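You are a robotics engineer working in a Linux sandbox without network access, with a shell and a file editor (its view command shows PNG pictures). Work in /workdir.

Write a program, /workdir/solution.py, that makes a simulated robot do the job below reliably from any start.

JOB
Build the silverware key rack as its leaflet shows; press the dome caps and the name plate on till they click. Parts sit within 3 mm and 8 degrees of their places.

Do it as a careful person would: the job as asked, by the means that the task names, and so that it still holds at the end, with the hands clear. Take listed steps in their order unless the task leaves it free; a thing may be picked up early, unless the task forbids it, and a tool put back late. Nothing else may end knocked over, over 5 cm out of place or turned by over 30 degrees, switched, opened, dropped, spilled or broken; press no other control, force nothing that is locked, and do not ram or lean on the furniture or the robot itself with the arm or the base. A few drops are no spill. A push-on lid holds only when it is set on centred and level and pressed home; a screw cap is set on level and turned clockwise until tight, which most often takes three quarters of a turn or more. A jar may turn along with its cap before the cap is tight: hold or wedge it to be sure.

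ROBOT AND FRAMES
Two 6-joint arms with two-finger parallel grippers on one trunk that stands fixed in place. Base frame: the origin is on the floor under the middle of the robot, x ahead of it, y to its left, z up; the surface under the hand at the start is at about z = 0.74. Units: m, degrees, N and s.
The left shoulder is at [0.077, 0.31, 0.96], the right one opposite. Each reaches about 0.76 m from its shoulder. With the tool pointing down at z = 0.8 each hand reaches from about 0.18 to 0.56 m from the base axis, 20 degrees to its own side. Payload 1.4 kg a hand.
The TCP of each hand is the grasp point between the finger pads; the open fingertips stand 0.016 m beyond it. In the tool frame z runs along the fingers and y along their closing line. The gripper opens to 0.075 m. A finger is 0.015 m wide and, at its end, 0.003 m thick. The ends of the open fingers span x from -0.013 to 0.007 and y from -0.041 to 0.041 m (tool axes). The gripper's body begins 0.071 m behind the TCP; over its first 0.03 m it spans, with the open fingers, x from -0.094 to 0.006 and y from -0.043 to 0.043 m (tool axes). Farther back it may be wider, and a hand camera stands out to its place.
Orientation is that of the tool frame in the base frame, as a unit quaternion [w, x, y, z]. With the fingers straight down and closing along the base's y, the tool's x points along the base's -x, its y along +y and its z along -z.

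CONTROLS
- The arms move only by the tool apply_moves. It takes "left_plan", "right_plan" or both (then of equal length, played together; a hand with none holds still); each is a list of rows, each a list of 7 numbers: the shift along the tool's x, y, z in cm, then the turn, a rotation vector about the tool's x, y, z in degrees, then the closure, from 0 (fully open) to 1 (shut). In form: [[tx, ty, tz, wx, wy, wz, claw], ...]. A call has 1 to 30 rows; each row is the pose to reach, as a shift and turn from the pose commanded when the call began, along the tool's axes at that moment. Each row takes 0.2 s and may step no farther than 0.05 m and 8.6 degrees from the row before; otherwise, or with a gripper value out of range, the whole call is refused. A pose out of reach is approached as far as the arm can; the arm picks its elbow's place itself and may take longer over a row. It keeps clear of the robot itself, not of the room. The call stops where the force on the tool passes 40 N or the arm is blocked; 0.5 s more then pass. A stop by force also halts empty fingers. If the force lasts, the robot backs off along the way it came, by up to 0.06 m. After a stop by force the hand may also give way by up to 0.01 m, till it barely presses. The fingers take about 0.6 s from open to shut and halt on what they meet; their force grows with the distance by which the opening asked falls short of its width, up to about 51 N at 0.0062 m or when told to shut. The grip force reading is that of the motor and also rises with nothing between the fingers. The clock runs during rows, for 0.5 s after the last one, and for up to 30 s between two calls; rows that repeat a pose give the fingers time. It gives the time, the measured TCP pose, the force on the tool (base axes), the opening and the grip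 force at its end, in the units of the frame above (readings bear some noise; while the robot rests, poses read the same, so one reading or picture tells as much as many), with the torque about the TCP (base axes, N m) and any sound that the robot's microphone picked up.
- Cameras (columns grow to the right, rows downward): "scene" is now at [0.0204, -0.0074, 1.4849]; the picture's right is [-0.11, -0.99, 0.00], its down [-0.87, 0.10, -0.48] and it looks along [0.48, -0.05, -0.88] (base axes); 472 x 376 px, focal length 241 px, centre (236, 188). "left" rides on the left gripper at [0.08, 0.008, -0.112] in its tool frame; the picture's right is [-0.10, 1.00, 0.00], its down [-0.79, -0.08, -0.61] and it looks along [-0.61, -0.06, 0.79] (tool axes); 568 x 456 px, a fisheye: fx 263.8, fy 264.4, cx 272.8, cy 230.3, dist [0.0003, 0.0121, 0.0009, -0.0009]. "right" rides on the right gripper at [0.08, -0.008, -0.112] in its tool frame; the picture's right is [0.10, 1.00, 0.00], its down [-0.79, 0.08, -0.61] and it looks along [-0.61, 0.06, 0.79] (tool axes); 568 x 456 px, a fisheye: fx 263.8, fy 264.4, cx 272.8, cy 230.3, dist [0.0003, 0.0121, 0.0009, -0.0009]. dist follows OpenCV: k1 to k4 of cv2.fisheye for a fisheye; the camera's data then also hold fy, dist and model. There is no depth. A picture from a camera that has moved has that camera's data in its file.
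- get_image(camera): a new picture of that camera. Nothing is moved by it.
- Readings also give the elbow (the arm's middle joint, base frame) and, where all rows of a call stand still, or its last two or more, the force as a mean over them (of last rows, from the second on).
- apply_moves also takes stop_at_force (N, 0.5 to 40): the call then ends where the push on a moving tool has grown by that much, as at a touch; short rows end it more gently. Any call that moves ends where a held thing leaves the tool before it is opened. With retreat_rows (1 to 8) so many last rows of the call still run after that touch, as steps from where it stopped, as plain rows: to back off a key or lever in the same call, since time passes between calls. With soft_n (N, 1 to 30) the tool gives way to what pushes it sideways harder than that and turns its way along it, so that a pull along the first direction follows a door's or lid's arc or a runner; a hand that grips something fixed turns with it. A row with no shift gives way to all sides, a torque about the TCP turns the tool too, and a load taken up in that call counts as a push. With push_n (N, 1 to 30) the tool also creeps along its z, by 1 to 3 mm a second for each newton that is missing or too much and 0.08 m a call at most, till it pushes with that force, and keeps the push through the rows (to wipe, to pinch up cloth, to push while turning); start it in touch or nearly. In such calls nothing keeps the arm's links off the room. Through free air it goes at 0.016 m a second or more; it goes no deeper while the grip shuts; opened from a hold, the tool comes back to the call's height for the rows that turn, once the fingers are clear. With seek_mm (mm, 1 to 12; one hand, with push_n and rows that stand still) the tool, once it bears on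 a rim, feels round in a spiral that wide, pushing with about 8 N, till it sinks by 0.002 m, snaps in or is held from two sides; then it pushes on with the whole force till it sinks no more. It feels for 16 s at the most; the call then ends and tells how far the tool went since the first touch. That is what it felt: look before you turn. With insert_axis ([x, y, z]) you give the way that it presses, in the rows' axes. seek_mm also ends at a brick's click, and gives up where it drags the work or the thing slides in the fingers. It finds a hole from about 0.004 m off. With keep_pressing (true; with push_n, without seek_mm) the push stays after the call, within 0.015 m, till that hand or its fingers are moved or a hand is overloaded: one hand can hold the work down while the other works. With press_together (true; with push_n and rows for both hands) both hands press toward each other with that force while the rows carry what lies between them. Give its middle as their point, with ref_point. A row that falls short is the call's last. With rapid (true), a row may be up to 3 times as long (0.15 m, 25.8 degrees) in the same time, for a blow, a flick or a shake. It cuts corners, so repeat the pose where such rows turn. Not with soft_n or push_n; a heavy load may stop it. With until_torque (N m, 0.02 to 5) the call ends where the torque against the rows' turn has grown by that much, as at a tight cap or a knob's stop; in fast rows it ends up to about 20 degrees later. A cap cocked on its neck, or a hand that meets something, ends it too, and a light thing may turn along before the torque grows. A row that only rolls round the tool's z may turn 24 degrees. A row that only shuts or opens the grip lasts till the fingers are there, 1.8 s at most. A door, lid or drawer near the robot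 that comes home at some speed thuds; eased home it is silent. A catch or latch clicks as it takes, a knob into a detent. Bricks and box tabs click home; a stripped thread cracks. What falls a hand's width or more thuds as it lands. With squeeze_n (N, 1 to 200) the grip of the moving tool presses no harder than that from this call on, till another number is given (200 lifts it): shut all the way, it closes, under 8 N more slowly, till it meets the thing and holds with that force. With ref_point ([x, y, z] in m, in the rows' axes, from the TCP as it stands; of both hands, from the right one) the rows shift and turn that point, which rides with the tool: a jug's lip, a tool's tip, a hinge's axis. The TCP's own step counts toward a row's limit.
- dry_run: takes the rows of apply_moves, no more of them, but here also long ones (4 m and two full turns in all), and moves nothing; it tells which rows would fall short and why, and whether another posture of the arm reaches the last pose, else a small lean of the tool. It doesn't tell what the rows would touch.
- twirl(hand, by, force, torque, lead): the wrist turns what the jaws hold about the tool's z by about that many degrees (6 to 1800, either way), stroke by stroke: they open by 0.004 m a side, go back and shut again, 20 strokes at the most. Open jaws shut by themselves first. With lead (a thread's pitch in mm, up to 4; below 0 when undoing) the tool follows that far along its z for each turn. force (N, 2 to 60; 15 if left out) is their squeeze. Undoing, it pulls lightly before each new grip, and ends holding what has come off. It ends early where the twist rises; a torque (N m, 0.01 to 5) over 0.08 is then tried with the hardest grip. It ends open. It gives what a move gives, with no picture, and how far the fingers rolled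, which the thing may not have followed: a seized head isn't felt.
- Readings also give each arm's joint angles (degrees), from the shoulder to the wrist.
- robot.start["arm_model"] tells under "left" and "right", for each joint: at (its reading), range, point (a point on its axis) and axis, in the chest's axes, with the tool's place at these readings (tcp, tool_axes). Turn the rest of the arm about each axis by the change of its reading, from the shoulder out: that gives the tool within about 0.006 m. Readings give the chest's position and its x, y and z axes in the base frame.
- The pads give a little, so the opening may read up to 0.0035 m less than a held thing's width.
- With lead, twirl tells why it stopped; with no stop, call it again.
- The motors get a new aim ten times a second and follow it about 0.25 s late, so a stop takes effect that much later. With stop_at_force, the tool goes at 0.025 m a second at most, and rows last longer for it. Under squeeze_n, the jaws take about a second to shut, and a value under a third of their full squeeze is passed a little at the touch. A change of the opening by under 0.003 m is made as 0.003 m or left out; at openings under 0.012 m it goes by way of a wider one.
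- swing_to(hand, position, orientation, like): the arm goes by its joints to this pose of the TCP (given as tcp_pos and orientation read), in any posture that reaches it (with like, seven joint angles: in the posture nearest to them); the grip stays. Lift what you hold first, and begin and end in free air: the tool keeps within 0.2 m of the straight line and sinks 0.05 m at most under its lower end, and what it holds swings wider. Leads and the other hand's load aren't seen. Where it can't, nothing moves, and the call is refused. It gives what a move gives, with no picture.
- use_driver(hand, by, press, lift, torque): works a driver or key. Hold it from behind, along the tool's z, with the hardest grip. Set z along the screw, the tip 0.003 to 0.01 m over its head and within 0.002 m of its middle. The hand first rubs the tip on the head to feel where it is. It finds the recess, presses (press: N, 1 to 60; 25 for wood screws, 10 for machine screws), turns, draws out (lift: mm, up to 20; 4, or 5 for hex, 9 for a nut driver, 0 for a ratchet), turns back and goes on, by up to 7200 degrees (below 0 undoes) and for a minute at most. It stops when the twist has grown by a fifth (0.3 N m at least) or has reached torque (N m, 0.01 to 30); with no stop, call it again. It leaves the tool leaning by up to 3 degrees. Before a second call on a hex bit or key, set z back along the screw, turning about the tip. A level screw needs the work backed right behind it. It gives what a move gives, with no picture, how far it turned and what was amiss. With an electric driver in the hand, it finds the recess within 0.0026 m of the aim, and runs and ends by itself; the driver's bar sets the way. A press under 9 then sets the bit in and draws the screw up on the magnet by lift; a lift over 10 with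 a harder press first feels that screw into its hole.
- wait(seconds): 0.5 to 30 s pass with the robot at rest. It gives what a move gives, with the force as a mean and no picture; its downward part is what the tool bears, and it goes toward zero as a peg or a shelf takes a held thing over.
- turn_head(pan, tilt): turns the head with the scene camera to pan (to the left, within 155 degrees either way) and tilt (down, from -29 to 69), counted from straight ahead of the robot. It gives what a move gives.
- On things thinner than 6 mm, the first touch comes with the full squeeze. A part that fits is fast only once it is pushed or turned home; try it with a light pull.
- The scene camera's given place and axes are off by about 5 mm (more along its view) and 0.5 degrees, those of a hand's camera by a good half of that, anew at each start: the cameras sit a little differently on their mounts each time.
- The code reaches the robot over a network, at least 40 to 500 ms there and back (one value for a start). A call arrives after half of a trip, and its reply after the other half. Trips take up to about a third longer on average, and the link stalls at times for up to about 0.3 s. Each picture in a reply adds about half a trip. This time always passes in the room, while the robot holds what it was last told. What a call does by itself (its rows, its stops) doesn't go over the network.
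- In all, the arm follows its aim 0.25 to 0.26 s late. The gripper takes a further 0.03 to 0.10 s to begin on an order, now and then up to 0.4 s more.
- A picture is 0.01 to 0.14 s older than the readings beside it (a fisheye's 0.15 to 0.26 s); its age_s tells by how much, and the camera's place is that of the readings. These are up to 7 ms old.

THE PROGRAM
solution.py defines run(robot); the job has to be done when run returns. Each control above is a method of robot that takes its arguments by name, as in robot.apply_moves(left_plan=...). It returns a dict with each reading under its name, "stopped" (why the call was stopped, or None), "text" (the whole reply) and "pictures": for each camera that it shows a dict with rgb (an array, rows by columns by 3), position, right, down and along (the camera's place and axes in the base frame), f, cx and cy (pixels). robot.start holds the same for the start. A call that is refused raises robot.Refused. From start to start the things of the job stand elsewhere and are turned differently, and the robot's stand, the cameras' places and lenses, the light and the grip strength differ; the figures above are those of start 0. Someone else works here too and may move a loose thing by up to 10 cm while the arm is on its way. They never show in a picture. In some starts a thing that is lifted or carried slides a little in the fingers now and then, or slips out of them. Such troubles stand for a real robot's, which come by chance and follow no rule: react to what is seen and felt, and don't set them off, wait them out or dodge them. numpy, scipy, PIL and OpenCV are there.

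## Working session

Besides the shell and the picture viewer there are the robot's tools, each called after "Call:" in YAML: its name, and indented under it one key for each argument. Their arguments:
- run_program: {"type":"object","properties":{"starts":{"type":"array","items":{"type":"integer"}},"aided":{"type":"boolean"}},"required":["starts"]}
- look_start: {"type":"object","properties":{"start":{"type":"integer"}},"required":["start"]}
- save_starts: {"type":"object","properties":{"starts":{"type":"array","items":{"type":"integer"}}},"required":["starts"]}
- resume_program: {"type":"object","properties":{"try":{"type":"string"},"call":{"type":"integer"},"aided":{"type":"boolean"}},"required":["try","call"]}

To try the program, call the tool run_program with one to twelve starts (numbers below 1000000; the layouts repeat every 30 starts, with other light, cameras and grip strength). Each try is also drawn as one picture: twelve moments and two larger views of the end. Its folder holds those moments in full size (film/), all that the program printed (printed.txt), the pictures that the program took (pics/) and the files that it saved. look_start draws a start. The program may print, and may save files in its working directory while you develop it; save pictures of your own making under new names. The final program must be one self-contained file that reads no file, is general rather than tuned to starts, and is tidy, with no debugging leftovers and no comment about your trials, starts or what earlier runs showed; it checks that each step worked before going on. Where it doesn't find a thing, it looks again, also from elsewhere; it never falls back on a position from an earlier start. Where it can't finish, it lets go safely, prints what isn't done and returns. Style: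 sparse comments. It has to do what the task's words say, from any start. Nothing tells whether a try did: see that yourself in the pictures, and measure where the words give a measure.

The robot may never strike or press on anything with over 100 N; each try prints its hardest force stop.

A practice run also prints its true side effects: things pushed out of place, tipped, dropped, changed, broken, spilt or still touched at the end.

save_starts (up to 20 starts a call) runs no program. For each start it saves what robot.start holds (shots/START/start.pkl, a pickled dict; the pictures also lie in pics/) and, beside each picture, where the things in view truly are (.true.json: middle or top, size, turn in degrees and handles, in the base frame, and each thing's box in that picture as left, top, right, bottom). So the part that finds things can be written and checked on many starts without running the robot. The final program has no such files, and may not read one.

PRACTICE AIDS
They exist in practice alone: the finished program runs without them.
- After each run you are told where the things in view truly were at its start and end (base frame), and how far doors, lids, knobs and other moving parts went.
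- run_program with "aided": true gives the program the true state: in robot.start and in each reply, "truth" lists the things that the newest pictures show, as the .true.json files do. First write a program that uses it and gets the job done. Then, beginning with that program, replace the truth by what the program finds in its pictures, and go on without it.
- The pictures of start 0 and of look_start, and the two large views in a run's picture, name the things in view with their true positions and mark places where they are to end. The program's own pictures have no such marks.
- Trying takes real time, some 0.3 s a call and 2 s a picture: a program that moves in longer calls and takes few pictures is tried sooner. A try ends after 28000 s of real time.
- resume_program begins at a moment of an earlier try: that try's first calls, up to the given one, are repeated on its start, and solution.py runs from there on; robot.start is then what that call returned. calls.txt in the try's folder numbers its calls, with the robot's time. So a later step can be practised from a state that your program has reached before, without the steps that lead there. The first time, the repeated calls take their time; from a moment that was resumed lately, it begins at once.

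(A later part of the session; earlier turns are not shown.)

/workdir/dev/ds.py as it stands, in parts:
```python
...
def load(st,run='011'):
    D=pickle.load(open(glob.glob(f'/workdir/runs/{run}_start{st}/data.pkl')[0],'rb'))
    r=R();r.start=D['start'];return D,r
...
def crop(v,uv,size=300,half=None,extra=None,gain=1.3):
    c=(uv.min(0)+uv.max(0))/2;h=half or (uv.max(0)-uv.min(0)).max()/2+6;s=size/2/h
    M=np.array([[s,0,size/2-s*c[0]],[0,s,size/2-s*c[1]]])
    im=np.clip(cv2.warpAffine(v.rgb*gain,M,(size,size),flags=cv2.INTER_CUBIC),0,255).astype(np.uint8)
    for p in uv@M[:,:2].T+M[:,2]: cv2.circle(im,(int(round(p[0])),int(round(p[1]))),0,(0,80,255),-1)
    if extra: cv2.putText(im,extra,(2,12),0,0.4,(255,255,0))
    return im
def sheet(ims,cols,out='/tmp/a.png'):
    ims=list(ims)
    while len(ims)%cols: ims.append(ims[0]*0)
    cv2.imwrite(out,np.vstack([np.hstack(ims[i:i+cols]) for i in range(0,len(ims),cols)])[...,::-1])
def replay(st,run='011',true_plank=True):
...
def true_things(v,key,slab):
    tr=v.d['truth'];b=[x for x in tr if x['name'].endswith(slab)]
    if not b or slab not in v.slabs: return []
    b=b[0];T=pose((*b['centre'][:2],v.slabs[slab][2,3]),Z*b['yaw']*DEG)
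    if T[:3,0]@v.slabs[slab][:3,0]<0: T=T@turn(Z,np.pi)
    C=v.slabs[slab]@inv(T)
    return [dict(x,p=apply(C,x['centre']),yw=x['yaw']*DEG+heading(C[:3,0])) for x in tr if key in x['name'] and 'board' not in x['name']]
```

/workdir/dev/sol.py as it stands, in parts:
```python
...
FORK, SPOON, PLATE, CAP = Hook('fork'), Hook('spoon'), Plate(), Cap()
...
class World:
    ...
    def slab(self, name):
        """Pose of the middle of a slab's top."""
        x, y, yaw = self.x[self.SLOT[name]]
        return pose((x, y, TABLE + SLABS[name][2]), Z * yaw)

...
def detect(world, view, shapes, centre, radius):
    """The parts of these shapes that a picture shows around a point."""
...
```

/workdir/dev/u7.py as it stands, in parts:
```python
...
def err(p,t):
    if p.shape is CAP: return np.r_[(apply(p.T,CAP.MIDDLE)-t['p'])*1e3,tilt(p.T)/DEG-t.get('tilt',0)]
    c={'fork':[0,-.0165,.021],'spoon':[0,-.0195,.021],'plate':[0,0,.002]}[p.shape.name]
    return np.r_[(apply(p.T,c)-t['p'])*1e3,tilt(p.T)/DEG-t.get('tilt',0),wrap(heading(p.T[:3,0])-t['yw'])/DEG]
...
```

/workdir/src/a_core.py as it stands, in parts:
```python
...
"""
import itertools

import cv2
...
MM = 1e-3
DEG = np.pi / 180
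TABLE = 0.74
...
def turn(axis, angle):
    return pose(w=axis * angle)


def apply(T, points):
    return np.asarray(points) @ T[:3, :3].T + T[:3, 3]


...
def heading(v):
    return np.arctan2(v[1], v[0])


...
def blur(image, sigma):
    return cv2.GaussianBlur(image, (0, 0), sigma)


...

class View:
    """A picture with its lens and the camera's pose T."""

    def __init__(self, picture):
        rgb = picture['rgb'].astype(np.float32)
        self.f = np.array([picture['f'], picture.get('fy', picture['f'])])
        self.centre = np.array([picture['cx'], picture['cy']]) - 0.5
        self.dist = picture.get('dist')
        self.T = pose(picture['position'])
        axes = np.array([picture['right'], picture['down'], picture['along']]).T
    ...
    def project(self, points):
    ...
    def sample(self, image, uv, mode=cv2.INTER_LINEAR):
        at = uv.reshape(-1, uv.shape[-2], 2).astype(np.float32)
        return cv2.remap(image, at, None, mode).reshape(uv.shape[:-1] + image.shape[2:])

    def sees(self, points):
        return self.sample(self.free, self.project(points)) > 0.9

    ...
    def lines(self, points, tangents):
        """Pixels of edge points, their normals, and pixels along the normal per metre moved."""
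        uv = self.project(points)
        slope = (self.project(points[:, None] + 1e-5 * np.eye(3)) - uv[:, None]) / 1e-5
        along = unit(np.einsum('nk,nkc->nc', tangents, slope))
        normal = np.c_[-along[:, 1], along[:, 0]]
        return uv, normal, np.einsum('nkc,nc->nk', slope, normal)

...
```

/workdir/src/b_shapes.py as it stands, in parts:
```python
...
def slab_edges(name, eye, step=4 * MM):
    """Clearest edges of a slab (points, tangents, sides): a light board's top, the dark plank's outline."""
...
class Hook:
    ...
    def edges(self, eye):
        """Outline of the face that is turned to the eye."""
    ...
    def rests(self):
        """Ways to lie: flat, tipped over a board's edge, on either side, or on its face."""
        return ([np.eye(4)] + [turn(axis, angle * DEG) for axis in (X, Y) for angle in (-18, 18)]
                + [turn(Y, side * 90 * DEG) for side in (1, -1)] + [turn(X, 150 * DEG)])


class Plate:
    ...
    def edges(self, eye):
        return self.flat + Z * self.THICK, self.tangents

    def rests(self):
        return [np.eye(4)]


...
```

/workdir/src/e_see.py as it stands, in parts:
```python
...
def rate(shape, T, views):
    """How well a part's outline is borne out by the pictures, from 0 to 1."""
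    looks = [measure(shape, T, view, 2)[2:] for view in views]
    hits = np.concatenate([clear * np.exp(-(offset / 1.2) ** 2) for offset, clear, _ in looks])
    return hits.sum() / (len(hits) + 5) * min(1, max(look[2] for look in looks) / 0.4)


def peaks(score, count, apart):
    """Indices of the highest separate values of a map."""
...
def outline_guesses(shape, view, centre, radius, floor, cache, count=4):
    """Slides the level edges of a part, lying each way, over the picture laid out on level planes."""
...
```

```bash
cd /workdir; cat src/e_see.py; cat dev/mock.py dev/ds.py dev/u7.py exp/dbg.py exp/data1.py
```

```text
# ---------------------------------------------------------------- finding parts

class Part:
    def __init__(self, shape, T, score=0):
        self.shape, self.T, self.score = shape, T, score

    @property
    def body(self):
        return apply(self.T, self.shape.body)

    @property
    def middle(self):
        return apply(self.T, self.shape.body.mean(0))


def measure(shape, T, view, reach):
    """Looks for a part's outline: edge points, pixels per metre, offsets, clarity and share in view."""
    points, tangents = shape.edges(apply(inv(T), view.eye))
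    points = apply(T, points)
    shown = view.sees(points)
    if shown.sum() < 6:
        return points[:0], points[:0], np.zeros(0), np.zeros(0), 0
    uv, normal, slope = view.lines(points[shown], tangents[shown] @ T[:3, :3].T)
    if shape is CAP:
        offset, clear = view.step_edges(np.minimum(view.yellow, view.brass), uv, normal, reach, 0.2, 2)
    else:
        offset, clear = view.any_edges(uv, normal, reach)
    return points[shown], slope, offset, clear, shown.mean()


def fit(shape, T, views, doubt, reaches=(5, 4, 3, 2, 2), floor=None):
    """Fits a part's outline to pictures, starting from pose T.

    `doubt` is how far it may be from there, in shift and turn about its middle, along world axes.
    With `floor`, its lowest point rests on the heights that this function gives.
    """
    pivot = pose(shape.body.mean(0))
    start = now = T @ pivot
    information = np.diag(np.repeat(doubt, 6 // len(doubt)) ** -2.0)
    for reach in reaches:
        T = now @ inv(pivot)
        points, slope, offset, clear = [np.concatenate(part) for part in
                                        zip(*[measure(shape, T, view, reach)[:4] for view in views])]
        H = np.c_[slope, np.cross(points - now[:3, 3], slope)]
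        fixed, pull = information.copy(), information @ gap(start, now)
        if floor:
            body = apply(T, shape.body)
            height = body[:, 2] - floor(body)
            row = np.r_[Z, np.cross(body[height.argmin()] - now[:3, 3], Z)]
            fixed += np.outer(row, row) / (0.7 * MM) ** 2
            pull -= row * height.min() / (0.7 * MM) ** 2
        step, scale = np.zeros(6), reach / 3
        for _ in range(3):
            weighted = H.T * clear / (1 + ((offset - H @ step) / scale) ** 2) / (1.5 * scale) ** 2
            step = np.linalg.solve(fixed + weighted @ H, pull + weighted @ offset)
        now = nudge(now, step)
    T = now @ inv(pivot)
    return Part(shape, T, rate(shape, T, views))


def rate(shape, T, views):
    """How well a part's outline is borne out by the pictures, from 0 to 1."""
    looks = [measure(shape, T, view, 2)[2:] for view in views]
    hits = np.concatenate([clear * np.exp(-(offset / 1.2) ** 2) for offset, clear, _ in looks])
    return hits.sum() / (len(hits) + 5) * min(1, max(look[2] for look in looks) / 0.4)


def peaks(score, count, apart):
    """Indices of the highest separate values of a map."""
    score, out = score.copy(), []
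    for _ in range(count):
        at = np.unravel_index(score.argmax(), score.shape)
        out.append(at)
        cv2.circle(score, (int(at[1]), int(at[0])), apart, -9, -1)
    return out


def outline_guesses(shape, view, centre, radius, floor, cache, count=4):
    """Slides the level edges of a part, lying each way, over the picture laid out on level planes."""
    cell, rise, margin = 2 * MM, 4 * MM, 36
    half = int(radius / cell)
    size = 2 * half + 1

    def response(level, direction):
        if level not in cache:
            span = np.arange(-2 * (half + margin), 2 * (half + margin) + 1) * cell / 2
            uv = view.project(grid(centre[0] + span, centre[1] + span, [TABLE + level * rise])[:, :, 0])
            plane = blur(np.log(view.sample(view.rgb, uv) + 40), 0.6)
            gy, gx = [cv2.Sobel(plane, -1, *order, scale=1 / 8) for order in ((1, 0), (0, 1))]
            xx, xy, yy = (gx * gx).sum(-1), (gx * gy).sum(-1), (gy * gy).sum(-1)
            gain = view.sample(view.free, uv) / (xx + yy + 0.04 ** 2)
            cache[level] = [blur(a * gain, 1.2)[::2, ::2] for a in (yy - xx, -2 * xy)]
        if (level, direction) not in cache:
            angle = direction * np.pi / 6
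            cache[level, direction] = np.float32(cache[level][0] * np.cos(angle) + cache[level][1] * np.sin(angle))
        return cache[level, direction]

    best, which, poses = np.full((size, size), -9, np.float32), np.zeros((size, size), int), []
    for rest in shape.rests():
        rest = rest @ pose(-shape.body.mean(0))
        rest[2, 3] += floor - apply(rest, shape.body)[:, 2].min()
        points, tangents = shape.edges(apply(inv(rest), Z * 2))
        points, tangents = apply(rest, points), tangents @ rest[:3, :3].T
        level = np.abs(tangents[:, 2]) < 0.55
        for yaw in np.arange(0, 360, 5) * DEG:
            spin = turn(Z, yaw)
            cells = np.round((apply(spin, points[level]) - TABLE * Z) / [cell, cell, rise]).astype(int)
            directions = np.round((heading(tangents[level].T) + yaw) / np.pi * 12).astype(int) % 12
            score = np.zeros_like(best)
            for (i, j, k), direction in zip((cells + [margin, margin, 0]).tolist(), directions.tolist()):
                score += response(k, direction)[i:i + size, j:j + size]
            score /= level.sum() + 10
            which[score > best] = len(poses)
            best = np.maximum(best, score)
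            poses.append(spin @ rest)
    return [pose((*(centre[:2] + (np.array(at) - half) * cell), 0)) @ poses[which[at]]
            for at in peaks(best, count, 10) if best[at] > 0.08]


def cap_guesses(view, centre, radius, floor, count=6):
    """Round brass spots of a cap's size."""
    span = np.arange(-radius - 0.02, radius + 0.02, MM)
    spots = grid(centre[0] + span, centre[1] + span, [floor + 7 * MM])[:, :, 0]
    uv = view.project(spots)
    brass = np.clip((view.sample(view.yellow, uv) - view.brass) / 0.25 + 1, 0, 1) * view.sample(view.free, uv)
    reach = norm(grid(*[np.arange(-16, 17)] * 2), axis=-1)
    inside, around = (reach > 4) & (reach < 8.5), (reach > 12.5) & (reach < 16)
    score = cv2.filter2D(brass, -1, np.float32(inside / inside.sum() - around / around.sum()))
    return [spots[at] for at in peaks(score, count, 12) if score[at] > 0.45]


def bore_contrast(T, view):
    """How much darker a cap's bore is than the flat face around it; none if that face doesn't show."""
    if unit(apply(inv(T), view.eye))[2] > -0.3:
        return 0
    grey = view.rgb.mean(-1)
    bore, face = [view.sample(grey, view.project(apply(T, arc(r, r, 0, 360, 24)[0]))) for r in (2.2 * MM, 6 * MM)]
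    low, high = np.percentile(face, [10, 90])
    return (low - np.percentile(bore, 25) - 0.5 * (high - low)) / (high + 5)


def fit_cap(middle, views, floor, tilts=(0, 180)):
    """Fits a cap near a point, trying it at these tilts."""
    found = []
    for angle in tilts:
        for yaw in np.arange(0, 360, 360 if angle % 180 == 0 else 60) * DEG:
            T = pose(middle, Z * yaw) @ turn(X, angle * DEG) @ pose(-CAP.MIDDLE)
            part = fit(CAP, T, views, (10 * MM, 0.02 if angle % 180 == 0 else 0.25), (5, 3, 2, 2), floor)
            shows = [bore_contrast(part.T, view) for view in views]
            part.rank = part.score + np.mean([np.clip(s - 0.08, -0.2, 0.2) if s else 0 for s in shows])
            part.rank -= 0.04 * (angle % 180 > 0)
            found.append(part)
    return max(found, key=lambda part: part.rank)


def detect(world, view, shapes, centre, radius):
    """The parts of these shapes that a picture shows around a point."""
    found, cache = [], {}
    for shape in shapes:
        if shape is CAP:
            found += [fit_cap(middle, [view], world.support, (0, 30, 90, 180))
                      for middle in cap_guesses(view, centre, radius, TABLE + 4 * MM)]
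            continue
        for T in outline_guesses(shape, view, centre, radius, TABLE + 4 * MM, cache):
            middle = apply(T, shape.body.mean(0))
            for lift in (4 * MM, -4 * MM) + ((16 * MM,) if shape is PLATE else ()):
                start = nudge(T, (view.eye - middle) * lift / (view.eye - middle)[2])
                found.append(fit(shape, start, [view], (6 * MM, 0.12), floor=None if lift > 0.01 else world.support))
    out = []
    for part in sorted(found, key=lambda part: -part.score):
        apart = (12 if part.shape is CAP else 25) * MM
        if part.score > 0.4 and all(norm(part.middle - other.middle) > apart for other in out):
            out.append(part)
    return out
import sys,pickle,json,time; sys.path.insert(0,'/workdir/dev')
import subprocess; subprocess.run(["python3","/workdir/build.py"])
subprocess.run(["rm","-f","/tmp/a.png"])
from sol import *
np.set_printoptions(suppress=True,precision=1,linewidth=200)
class R:
    def __init__(s,st=0): s.start=pickle.load(open(f'/workdir/shots/{st}/start.pkl','rb'))
from mock import *
import glob
def load(st,run='011'):
    D=pickle.load(open(glob.glob(f'/workdir/runs/{run}_start{st}/data.pkl')[0],'rb'))
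    r=R();r.start=D['start'];return D,r
STS=[34,36,38,41,48,49,52,53,57,59]
def crop(v,uv,size=300,half=None,extra=None,gain=1.3):
    c=(uv.min(0)+uv.max(0))/2;h=half or (uv.max(0)-uv.min(0)).max()/2+6;s=size/2/h
    M=np.array([[s,0,size/2-s*c[0]],[0,s,size/2-s*c[1]]])
    im=np.clip(cv2.warpAffine(v.rgb*gain,M,(size,size),flags=cv2.INTER_CUBIC),0,255).astype(np.uint8)
    for p in uv@M[:,:2].T+M[:,2]: cv2.circle(im,(int(round(p[0])),int(round(p[1]))),0,(0,80,255),-1)
    if extra: cv2.putText(im,extra,(2,12),0,0.4,(255,255,0))
    return im
def sheet(ims,cols,out='/tmp/a.png'):
    ims=list(ims)
    while len(ims)%cols: ims.append(ims[0]*0)
    cv2.imwrite(out,np.vstack([np.hstack(ims[i:i+cols]) for i in range(0,len(ims),cols)])[...,::-1])
def replay(st,run='011',true_plank=True):
    D,r=load(st,run);w=World(r);f=find_slabs(View(D['scene']['pictures']['scene']))
    t=[x for x in D['scene']['truth'] if 'plank' in x['name']][0]
    if true_plank and abs(wrap(f['plank'][2]-t['yaw']*DEG))>1: f['plank'][2]+=np.pi
    for n in f: w.put(n,f[n],10*MM,2*DEG)
    for d in D['views']:
        a=w.arms[d['side']=='right'];a.note(d['reply']);r.get_image=lambda camera:{'pictures':{camera:d['pic']}}
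        v=a.picture();v.found=w.register(a,v);v.d=d;v.arm=a;v.slabs={n:w.slab(n) for n in w.known}
        yield w,v
def overlay(v,extra=()):
    im=np.clip(v.rgb*1.2,0,255).astype(np.uint8)
    for n,T in v.slabs.items():
        P=apply(T,slab_edges(n,apply(inv(T),v.eye))[0]);P=P[v.sees(P)]
        for p in v.project(P): cv2.circle(im,(int(round(p[0])),int(round(p[1]))),0,(255,0,255),-1)
    for P in extra:
        for p in v.project(P): cv2.circle(im,(int(round(p[0])),int(round(p[1]))),0,(0,0,255),-1)
    return im[:320]
def true_things(v,key,slab):
    tr=v.d['truth'];b=[x for x in tr if x['name'].endswith(slab)]
    if not b or slab not in v.slabs: return []
    b=b[0];T=pose((*b['centre'][:2],v.slabs[slab][2,3]),Z*b['yaw']*DEG)
    if T[:3,0]@v.slabs[slab][:3,0]<0: T=T@turn(Z,np.pi)
    C=v.slabs[slab]@inv(T)
    return [dict(x,p=apply(C,x['centre']),yw=x['yaw']*DEG+heading(C[:3,0])) for x in tr if key in x['name'] and 'board' not in x['name']]
from ds import *
ims=[]
def err(p,t):
    if p.shape is CAP: return np.r_[(apply(p.T,CAP.MIDDLE)-t['p'])*1e3,tilt(p.T)/DEG-t.get('tilt',0)]
    c={'fork':[0,-.0165,.021],'spoon':[0,-.0195,.021],'plate':[0,0,.002]}[p.shape.name]
    return np.r_[(apply(p.T,c)-t['p'])*1e3,tilt(p.T)/DEG-t.get('tilt',0),wrap(heading(p.T[:3,0])-t['yw'])/DEG]
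side=sys.argv[1]
for st in map(int,sys.argv[2:]) if sys.argv[2:] else STS:
    for i,(w,v) in enumerate(replay(st)):
        if v.arm.side!=side or v.d['tag']=='plank': continue
        b='hook board' if side=='left' else 'trim board'
        if b not in w.known: continue
        t0=time.time();F=detect(w,v,(FORK,SPOON) if side=='left' else (CAP,),w.slab(b)[:3,3],.2);dt=time.time()-t0
        T=true_things(v,'hook' if side=='left' else 'cap',b);o=[]
        for t in T:
            m=[p for p in F if norm(p.middle-t['p'])<(.03 if side=='left' else .01)]
            if not m:
                if v.sees(t['p']+np.array([[.02,0,0],[-.02,0,0],[0,.02,0],[0,-.02,0]])).all(): o.append(f"MISS {t['name'][:5]} t{t.get('tilt',0):.0f}")
                continue
            p=m[0];F.remove(p);e=err(p,t);bad=p.shape.name not in t['name'] or norm(e[:3])>4 or abs(e[3:]).max()>(8 if side=='left' else 20)
            o.append(f'{p.score:.2f}'+(f" BAD {p.shape.name} t{t.get('tilt',0):.0f} {e}" if bad else ''))
            if bad: ims.append(crop(v,v.project(apply(p.T,p.shape.edges(apply(inv(p.T),v.eye))[0])),200,extra=f'{st} {i}'))
        print(st,i,*o,*[f'FALSE {p.shape.name} {p.score:.2f}' for p in F if T],f'({dt:.1f}s)')
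if ims: sheet(ims[:32],8)
import pickle as _pk, os as _os, sys as _sys
np.set_printoptions(suppress=True, precision=1, linewidth=200)
def aim_at(arm, target, dist, camera=None, row=16*DEG):
    for lean in np.arange(0, 50, 5) * DEG:
        out = heading(target - arm.chain.points[0])
        T = tool_pose((0,0,0), out + np.pi if camera is None else camera, -lean * np.array([-np.sin(out), np.cos(out), 0]))
        eye = np.array([0.08, 0, -0.111]); ray = np.array([-np.sin(row), 0, np.cos(row)])
        T[:3, 3] = target - T[:3, :3] @ (eye + dist * ray)
        if arm.solve(T, 6*DEG) is not None and T[2,3]>0.80: return T
def run(robot):
    w = World(robot); log=[]
    def park(a): a.go(tool_pose((0.27, a.sign*0.35, 1.0), np.pi, -Y*10*DEG))
    for a in w.arms: park(a)
    r=robot.turn_head(pan=0, tilt=55); robot.wait(seconds=0.5)
    g=robot.get_image(camera='scene'); truth={str(t['name'])+str(t['centre']):t for t in g['truth']}
    f=find_slabs(View(g['pictures']['scene']))
    for n in f: w.put(n,f[n],12*MM)
    D=dict(start={k:v for k,v in robot.start.items() if k!='pictures'},scene=g,views=log)
    def shot(a,T,tag):
        if T is None: return
        a.go(T); a.play([a.aim])
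        g=robot.get_image(camera=a.side); log.append(dict(side=a.side,reply={k:v for k,v in a.reply.items() if k!='pictures'},pic=g['pictures'][a.side],truth=g['truth'],tag=tag))
        v=View(g['pictures'][a.side])
        if a.mount is None: a.mount=inv(a.read)@v.T
        v.T=a.tool@a.mount; a.mask(v)
        w.register(a,v)
    for a,b,key in zip(w.arms,('hook board','trim board'),(('fork','spoon'),('cap',))):
        c=w.slab(b)[:3,3]
        shot(a,aim_at(a,c-[.03,0,0],0.30),'survey')
        shot(a,aim_at(a,c+[.04,0,0],0.25),'survey')
        things=[t for t in g['truth'] if any(k in t['name'] for k in key)]
        things.sort(key=lambda t:-t.get('tilt',0)-(0 if 'cap' in key else abs(wrap((t['yaw']+90)*DEG))))
        for t in things[:2]:
            p=np.array(t['centre']); p[2]=0.75; out=heading(p-a.chain.points[0])
            for d in (-45,45): shot(a,aim_at(a,p,0.19,out+np.pi+d*DEG),'close')
            if t is things[0]: a.grip(0.035)
        a.grip(0.0 if a.side=='left' else 0.075)
        shot(a,aim_at(a,w.slab('plank')[:3,3],0.22),'plank')
        a.grip(0.075); park(a)
    _pk.dump(D,open('data.pkl','wb'))
```

```bash
cd /workdir; ls start0/pics shots/0 shots/0/pics; python3 -c "
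import json;d=json.load(open('shots/0/pics/000_scene.true.json'));
for x in (d if isinstance(d,list) else d.values()): print(x)" | cut -c1-260
```

```text
shots/0:
pics
start.pkl

shots/0/pics:
000_left.json
000_left.png
000_left.true.json
000_right.json
000_right.png
000_right.true.json
000_scene.json
000_scene.png
000_scene.true.json

start0/pics:
000_left.json
000_left.png
000_right.json
000_right.png
000_scene.json
000_scene.png
0.0
[{'name': 'key rack plank', 'centre': [0.527, -0.075, 0.749], 'size': [0.29, 0.13, 0.018], 'yaw': -90.0, 'tilt': 0, 'foot_top_z': [0.74, 0.758], 'box': [199, 147, 281, 184]}, {'name': 'spoon hook', 'centre': [0.539, 0.217, 0.769], 'size': [0.037, 0.093, 0.043]
```

View /workdir/start0/pics/000_scene.png

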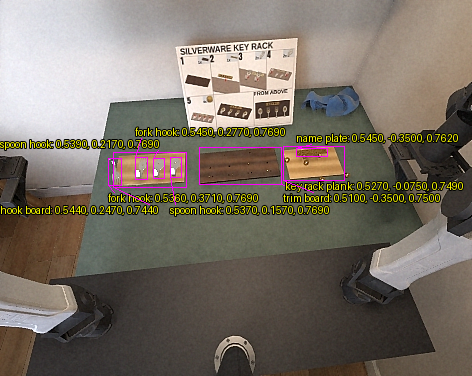

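```bash
cd /workdir/dev; python3 - <<'E'
import re
s=open('u7.py').read()
s=s.replace("m=[p for p in F if norm(p.middle-t['p'])<(.03 if side=='left' else .01)]","m=[p for p in F if norm(err(p,dict(t,yw=0))[:3])<(25 if side=='left' else 10)]")
open('u7.py','w').write(s)
E
python3 u7.py left 34 49 59 2>&1 | cut -c1-220; python3 -c "
import json;d=json.load(open('/workdir/shots/0/pics/000_scene.true.json'));
for k,v in d.items():
    print(k)
    if isinstance(v,list):
        for x in v: print(x)" | cut -c1-200
```

```text
34 0 MISS spoon t0 0.63 MISS fork  t0 MISS spoon t0 FALSE fork 0.71 FALSE fork 0.70 FALSE spoon 0.64 FALSE spoon 0.58 (2.0s)
34 1 0.57 MISS fork  t0 0.57 FALSE fork 0.87 FALSE fork 0.69 FALSE fork 0.60 (1.9s)
34 2 0.62 MISS fork  t0 FALSE fork 0.66 FALSE spoon 0.59 (2.0s)
34 3 0.59 0.60 MISS fork  t0 FALSE fork 0.88 FALSE fork 0.78 (2.0s)
34 4 0.55 0.64 0.56 FALSE fork 0.73 FALSE fork 0.65 FALSE fork 0.42 (2.0s)
34 5 MISS spoon t0 MISS fork  t12 0.55 FALSE fork 0.69 FALSE fork 0.65 FALSE spoon 0.59 (2.0s)
49 0 MISS spoon t0 0.70 MISS spoon t0 FALSE fork 0.70 FALSE fork 0.70 FALSE fork 0.68 (2.0s)
49 1 0.58 0.61 FALSE fork 0.92 FALSE fork 0.69 (2.0s)
49 2 0.62 0.45 BAD spoon t90 [-1.9  4.6  7.4 -2.5 96. ] 0.62 FALSE fork 0.75 FALSE fork 0.66 FALSE fork 0.64 (2.0s)
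49 3 0.40 BAD fork t16 [ -3.7   5.6  -1.5 -14.3   6.4] 0.53 FALSE fork 0.68 FALSE fork 0.41 (2.0s)
49 4 MISS fork  t16 FALSE fork 0.69 FALSE fork 0.44 (2.1s)
49 5 0.55 BAD spoon t0 [ 3.   2.   3.   4.8 -1. ] 0.66 BAD fork t16 [ 7.8 -4.8 -0.3 -6.7  2. ] MISS fork  t90 FALSE fork 0.62 (2.1s)
59 0 MISS spoon t0 0.65 MISS fork  t0 MISS spoon t12 FALSE fork 0.66 FALSE fork 0.65 FALSE fork 0.59 (1.9s)
59 1 0.40 BAD spoon t0 [-0.6  4.2  3.3 12.8  0.2] MISS fork  t18 MISS fork  t0 MISS spoon t12 FALSE fork 0.68 FALSE fork 0.68 FALSE spoon 0.62 FALSE spoon 0.61 (1.9s)
59 2 MISS spoon t0 MISS fork  t18 FALSE fork 0.68 FALSE fork 0.67 FALSE fork 0.65 FALSE spoon 0.61 (1.9s)
59 3 0.57 0.67 FALSE fork 0.58 (1.9s)
59 4 0.60 FALSE fork 0.74 FALSE spoon 0.66 FALSE fork 0.60 FALSE spoon 0.59 (2.1s)
59 5 0.54 MISS fork  t18 MISS fork  t0 0.59 FALSE fork 0.68 FALSE fork 0.68 FALSE fork 0.64 FALSE spoon 0.58 (2.1s)
time_s
things
{'name': 'key rack plank', 'centre': [0.527, -0.075, 0.749], 'size': [0.29, 0.13, 0.018], 'yaw': -90.0, 'tilt': 0, 'foot_top_z': [0.74, 0.758], 'box': [199, 147, 281, 184]}
{'name': 'spoon hook', 'centre': [0.539, 0.217, 0.769], 'size': [0.037, 0.093, 0.043], 'yaw': -92.0, 'tilt': 0, 'foot_top_z': [0.748, 0.791], 'box': [153, 158, 164, 178]}
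{'name': 'fork hook', 'centre': [0.536, 0.371, 0.769], 'size': [0.027, 0.099, 0.043], 'yaw': 104.0, 'tilt': 0, 'foot_top_z': [0.748, 0.791], 'box': [108, 158, 121, 185]}
{'name': 'fork hook', 'centre': [0.545, 0.277, 0.769], 'size': [0.027, 0.099, 0.043], 'yaw': -92.0, 'tilt': 0, 'foot_top_z': [0.748, 0.791], 'box': [135, 157, 147, 179]}
{'name': 'spoon hook', 'centre': [0.537, 0.157, 0.769], 'size': [0.037, 0.093, 0.043], 'yaw': -92.0, 'tilt': 0, 'foot_top_z': [0.748, 0.791], 'box': [170, 157, 181, 177]}
{'name': 'dome cap', 'centre': [0.438, -0.457, 0.75], 'size': [0.018, 0.018, 0.014], 'yaw': -162.0, 'tilt': 31, 'foot_top_z': [0.738, 0.763]}
{'name': 'dome cap', 'centre': [0.524, -0.255, 0.755], 'size': [0.018, 0.018, 0.014], 'yaw': 72.0, 'tilt': 0, 'foot_top_z': [0.748, 0.762]}
{'name': 'dome cap', 'centre': [0.432, -0.364, 0.747], 'size': [0.018, 0.018, 0.014], 'yaw': -75.0, 'tilt': 0, 'foot_top_z': [0.74, 0.754]}
{'name': 'dome cap', 'centre': [0.505, -0.322, 0.755], 'size': [0.018, 0.018, 0.014], 'yaw': -134.0, 'tilt': 0, 'foot_top_z': [0.748, 0.762]}
{'name': 'name plate', 'centre': [0.545, -0.35, 0.762], 'size': [0.112, 0.022, 0.004], 'yaw': -90.0, 'tilt': 0, 'foot_top_z': [0.76, 0.764], 'box': [296, 148, 327, 156]}
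{'name': 'trim board', 'centre': [0.51, -0.35, 0.75], 'size': [0.2, 0.13, 0.02], 'yaw': -90.0, 'tilt': 0, 'foot_top_z': [0.74, 0.76], 'box': [283, 146, 344, 180]}
{'name': 'hook board', 'centre': [0.544, 0.247, 0.744], 'size': [0.25, 0.13, 0.008], 'yaw': -92.0, 'tilt': 0, 'foot_top_z': [0.74, 0.748], 'box': [113, 152, 186, 187]}
```

```bash
cd /workdir/dev; cat > u8.py <<'E'
from ds import *
ims=[]
st=int(sys.argv[1]);idx=list(map(int,sys.argv[2:]))
for i,(w,v) in enumerate(replay(st)):
    if i not in idx: continue
    F=detect(w,v,(FORK,SPOON),w.slab('hook board')[:3,3],.2)
    P=np.vstack([apply(p.T,p.shape.edges(apply(inv(p.T),v.eye))[0]) for p in F])
    print([(p.shape.name,round(p.score,2),(apply(p.T,[0,-.018,.021])*1e3).round()) for p in F]);print([(t['name'],(t['p']*1e3).round()) for t in true_things(v,'hook','hook board')])
    ims.append(crop(v,v.project(P),700))
    if i>=max(idx): break
sheet(ims,2)
E
python3 u8.py 34 1 3
```

```text
[('fork', np.float64(0.87), array([740., 122., 755.])), ('fork', np.float64(0.69), array([502., 247., 765.])), ('fork', np.float64(0.6), array([480., 136., 758.])), ('spoon', np.float64(0.57), array([560., 163., 769.])), ('spoon', np.float64(0.57), array([551., 222., 769.]))]
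[('spoon hook', array([549., 223., 769.])), ('fork hook', array([467., 376., 768.])), ('fork hook', array([543., 282., 769.])), ('spoon hook', array([558., 164., 769.]))]
[('fork', np.float64(0.88), array([461., 255., 757.])), ('fork', np.float64(0.78), array([458., 280., 756.])), ('fork', np.float64(0.6), array([471., 377., 768.])), ('spoon', np.float64(0.59), array([551., 225., 770.]))]
[('spoon hook', array([550., 224., 769.])), ('fork hook', array([470., 378., 768.])), ('fork hook', array([545., 283., 769.])), ('spoon hook', array([559., 164., 769.]))]
```

View /tmp/a.png

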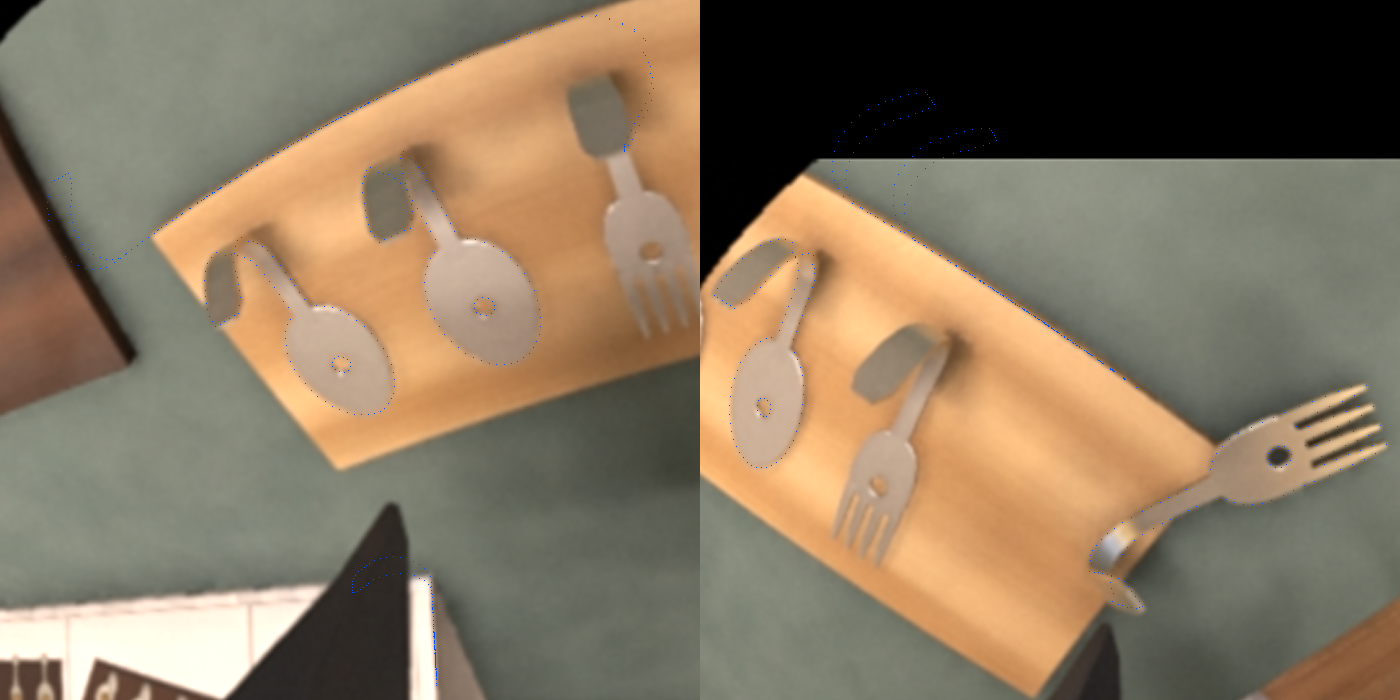

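```bash
cd /workdir; python3 - <<'E'
s=open('src/a_core.py').read()
s=s.replace("""    @property
    def eye(self):""","""    @functools.cached_property
    def grain(self):
        return edge_field(self.rgb, 0.02)

    @property
    def eye(self):""")
s=s.replace("import itertools\n","import functools\nimport itertools\n")
s=s.replace("""class View:
""","""def edge_field(rgb, faint):
    \"\"\"Cosine and sine of twice the direction in which the colour changes, fading where it is faint.\"\"\"
    log = np.log(rgb + 40)
    gx, gy = [cv2.Sobel(log, -1, *order, scale=1 / 8) for order in ((1, 0), (0, 1))]
    xx, xy, yy = (gx * gx).sum(-1), (gx * gy).sum(-1), (gy * gy).sum(-1)
    return np.dstack([xx - yy, 2 * xy]) / (xx + yy + faint ** 2)[..., None]


class View:
""")
open('src/a_core.py','w').write(s)
s=open('src/e_see.py').read()
a=s.index('def rate(');b=s.index('def peaks(')
s=s[:a]+'''def rate(shape, T, views):
    """How well a part's outline is borne out by the pictures, from 0 to 1."""
    hits, total, share = 0, 5, 0
    for view in views:
        points, tangents = shape.edges(apply(inv(T), view.eye))
        points = apply(T, points)
        shown = view.sees(points)
        uv, normal, _ = view.lines(points, tangents @ T[:3, :3].T)
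        weight = shown / np.exp(-((uv[:, None] - uv) ** 2).sum(-1) / 3 ** 2).sum(1)
        angle = 2 * heading(normal.T)
        hits += weight @ (view.sample(view.grain, uv) * np.c_[np.cos(angle), np.sin(angle)]).sum(1)
        total += weight.sum()
        share = max(share, shown.mean())
    return hits / total * min(1, share / 0.4)


'''+s[b:]
a=s.index("            plane = blur(np.log(");b=s.index("        if (level, direction) not in cache")
s=s[:a]+'''            field = edge_field(blur(view.sample(view.rgb, uv), 0.6), 0.03) * view.sample(clean, uv)[..., None]
            cache[level] = blur(field, 1.2)[::2, ::2]
'''+s[b:]
s=s.replace("np.float32(cache[level][0] * np.cos(angle) + cache[level][1] * np.sin(angle))","cache[level] @ np.float32([np.cos(angle), -np.sin(angle)])")
s=s.replace("def outline_guesses(shape, view, centre, radius, floor, cache, count=4):","def outline_guesses(shape, rests, view, clean, centre, radius, floor, cache, count=4):")
s=s.replace("for rest in shape.rests():","for rest in rests:")
s=s.replace("""        for yaw in np.arange(0, 360, 5) * DEG:
            spin""","""        level &= ~np.triu(norm(points[:, None, :2] - points[:, :2], axis=-1) < 1.5 * MM, 1).any(1)
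        for yaw in np.arange(0, 360, 5) * DEG:
            spin""")
s=s.replace("""    found, cache = [], {}
""","""    found, cache, clean = [], {}, view.free.copy()
    for name in world.known:
        T = world.slab(name)
        outline = view.project(apply(T, slab_edges(name, apply(inv(T), view.eye))[0]))
        cv2.polylines(clean, [np.int32(outline.round())], True, 0, 5)
""")
s=s.replace("""        for T in outline_guesses(shape, view, centre, radius, TABLE + 4 * MM, cache):
""","""        guesses = [outline_guesses(shape, rests, view, clean, centre, radius, TABLE + 4 * MM, cache)
                   for rests in shape.rests()]
        for T in itertools.chain(*guesses):
""")
open('src/e_see.py','w').write(s)
s=open('src/b_shapes.py').read()
s=s.replace("""        return ([np.eye(4)] + [turn(axis, angle * DEG) for axis in (X, Y) for angle in (-18, 18)]
                + [turn(Y, side * 90 * DEG) for side in (1, -1)] + [turn(X, 150 * DEG)])""","""        return [[np.eye(4)] + [turn(axis, angle * DEG) for axis in (X, Y) for angle in (-18, 18)],
                [turn(Y, side * 90 * DEG) for side in (1, -1)] + [turn(X, 150 * DEG)]]""")
s=s.replace("        return [np.eye(4)]\n","        return [[np.eye(4)]]\n")
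open('src/b_shapes.py','w').write(s)
E
cd dev; python3 u7.py left 34 49 59 2>&1 | cut -c1-220
```

```text
34 0 0.64 0.77 0.60 0.70 FALSE fork 0.49 FALSE spoon 0.44 FALSE fork 0.41 (1.8s)
34 1 0.74 0.62 0.74 FALSE fork 0.65 FALSE fork 0.53 FALSE spoon 0.52 (1.8s)
34 2 0.86 0.68 FALSE fork 0.58 FALSE spoon 0.54 FALSE fork 0.50 FALSE spoon 0.47 FALSE spoon 0.45 FALSE fork 0.43 FALSE fork 0.41 (1.8s)
34 3 0.75 0.79 0.71 (1.8s)
34 4 0.73 0.77 0.73 FALSE spoon 0.62 FALSE fork 0.48 FALSE fork 0.46 FALSE spoon 0.42 FALSE spoon 0.41 (1.9s)
34 5 0.63 0.53 BAD fork t12 [ 3.  -4.8  0.5 -0.1  0.2] 0.51 BAD spoon t0 [-7.   3.1  6.  22.7  1.9] 0.75 FALSE fork 0.55 FALSE fork 0.50 FALSE spoon 0.46 FALSE fork 0.45 FALSE fork 0.42 FALSE spoon 0.41 (1.8s)
49 0 0.66 0.84 0.59 BAD fork t90 [  0.2   1.4  -1.5   8.3 -92.3] 0.68 FALSE fork 0.49 FALSE spoon 0.48 FALSE spoon 0.41 (2.0s)
49 1 0.72 0.84 BAD fork t16 [ 2.7 -3.1  0.8 -3.4  7.7] 0.65 BAD spoon t90 [ -2.7   2.7   8.7  -5.8 101.1] 0.76 FALSE fork 0.53 FALSE spoon 0.41 (1.8s)
49 2 0.82 0.61 BAD fork t90 [  -0.4    4.6    4.6    1.3 -168. ] 0.78 FALSE fork 0.49 FALSE spoon 0.43 (1.8s)
49 3 0.57 BAD spoon t90 [ -1.9   0.6   9.   -3.3 142.7] FALSE fork 0.61 FALSE fork 0.51 FALSE fork 0.48 FALSE fork 0.43 (2.0s)
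49 4 0.68 BAD fork t16 [  3.6  -1.9  -0.3 -10.5  -0.5] FALSE fork 0.52 FALSE spoon 0.42 (2.0s)
49 5 0.73 BAD spoon t0 [ 3.   2.   3.   4.8 -1. ] 0.72 BAD fork t16 [  8.4 -11.2   1.4   4.    4.1] 0.60 BAD fork t90 [-14.5   0.4   9.8 -85.5  94.5] FALSE spoon 0.58 (1.9s)
59 0 0.60 0.68 0.47 0.60 FALSE fork 0.50 FALSE spoon 0.45 (1.8s)
59 1 0.59 BAD spoon t0 [-0.6  4.2  3.3 12.8  0.2] 0.72 0.59 0.73 FALSE fork 0.57 (1.8s)
59 2 0.76 0.76 0.72 FALSE fork 0.41 (1.7s)
59 3 0.75 0.77 (1.8s)
59 4 0.81 FALSE spoon 0.52 FALSE spoon 0.52 (1.8s)
59 5 0.75 MISS fork  t18 0.72 BAD fork t0 [ 0.7 -4.7  3.1  3.6  2.9] 0.75 FALSE fork 0.66 FALSE spoon 0.63 FALSE fork 0.61 FALSE spoon 0.45 FALSE spoon 0.43 (1.8s)
```

```bash
cd /workdir/dev; python3 - <<'E'
s=open('u7.py').read()
s=s.replace("        print(st,i,","        for p in F:\n            if p.score>.52 and T: ims.append(crop(v,v.project(apply(p.T,p.shape.edges(apply(inv(p.T),v.eye))[0])),250,extra=f'{st} {i} FALSE {p.score:.2f}'))\n        F=[p for p in F if p.score>.5]\n        print(st,i,")
s=s.replace(",200,extra",",250,extra").replace("sheet(ims[:32],8)","sheet(ims[:24],6)")
open('u7.py','w').write(s)
s=open('ds.py').read()
s=s.replace("cv2.circle(im,(int(round(p[0])),int(round(p[1]))),0,(0,80,255),-1)","cv2.circle(im,(int(round(p[0])),int(round(p[1]))),1,(0,80,255),-1)")
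open('ds.py','w').write(s)
E
python3 u7.py left 34 49 59 >/dev/null
```

```text
(no output)
```

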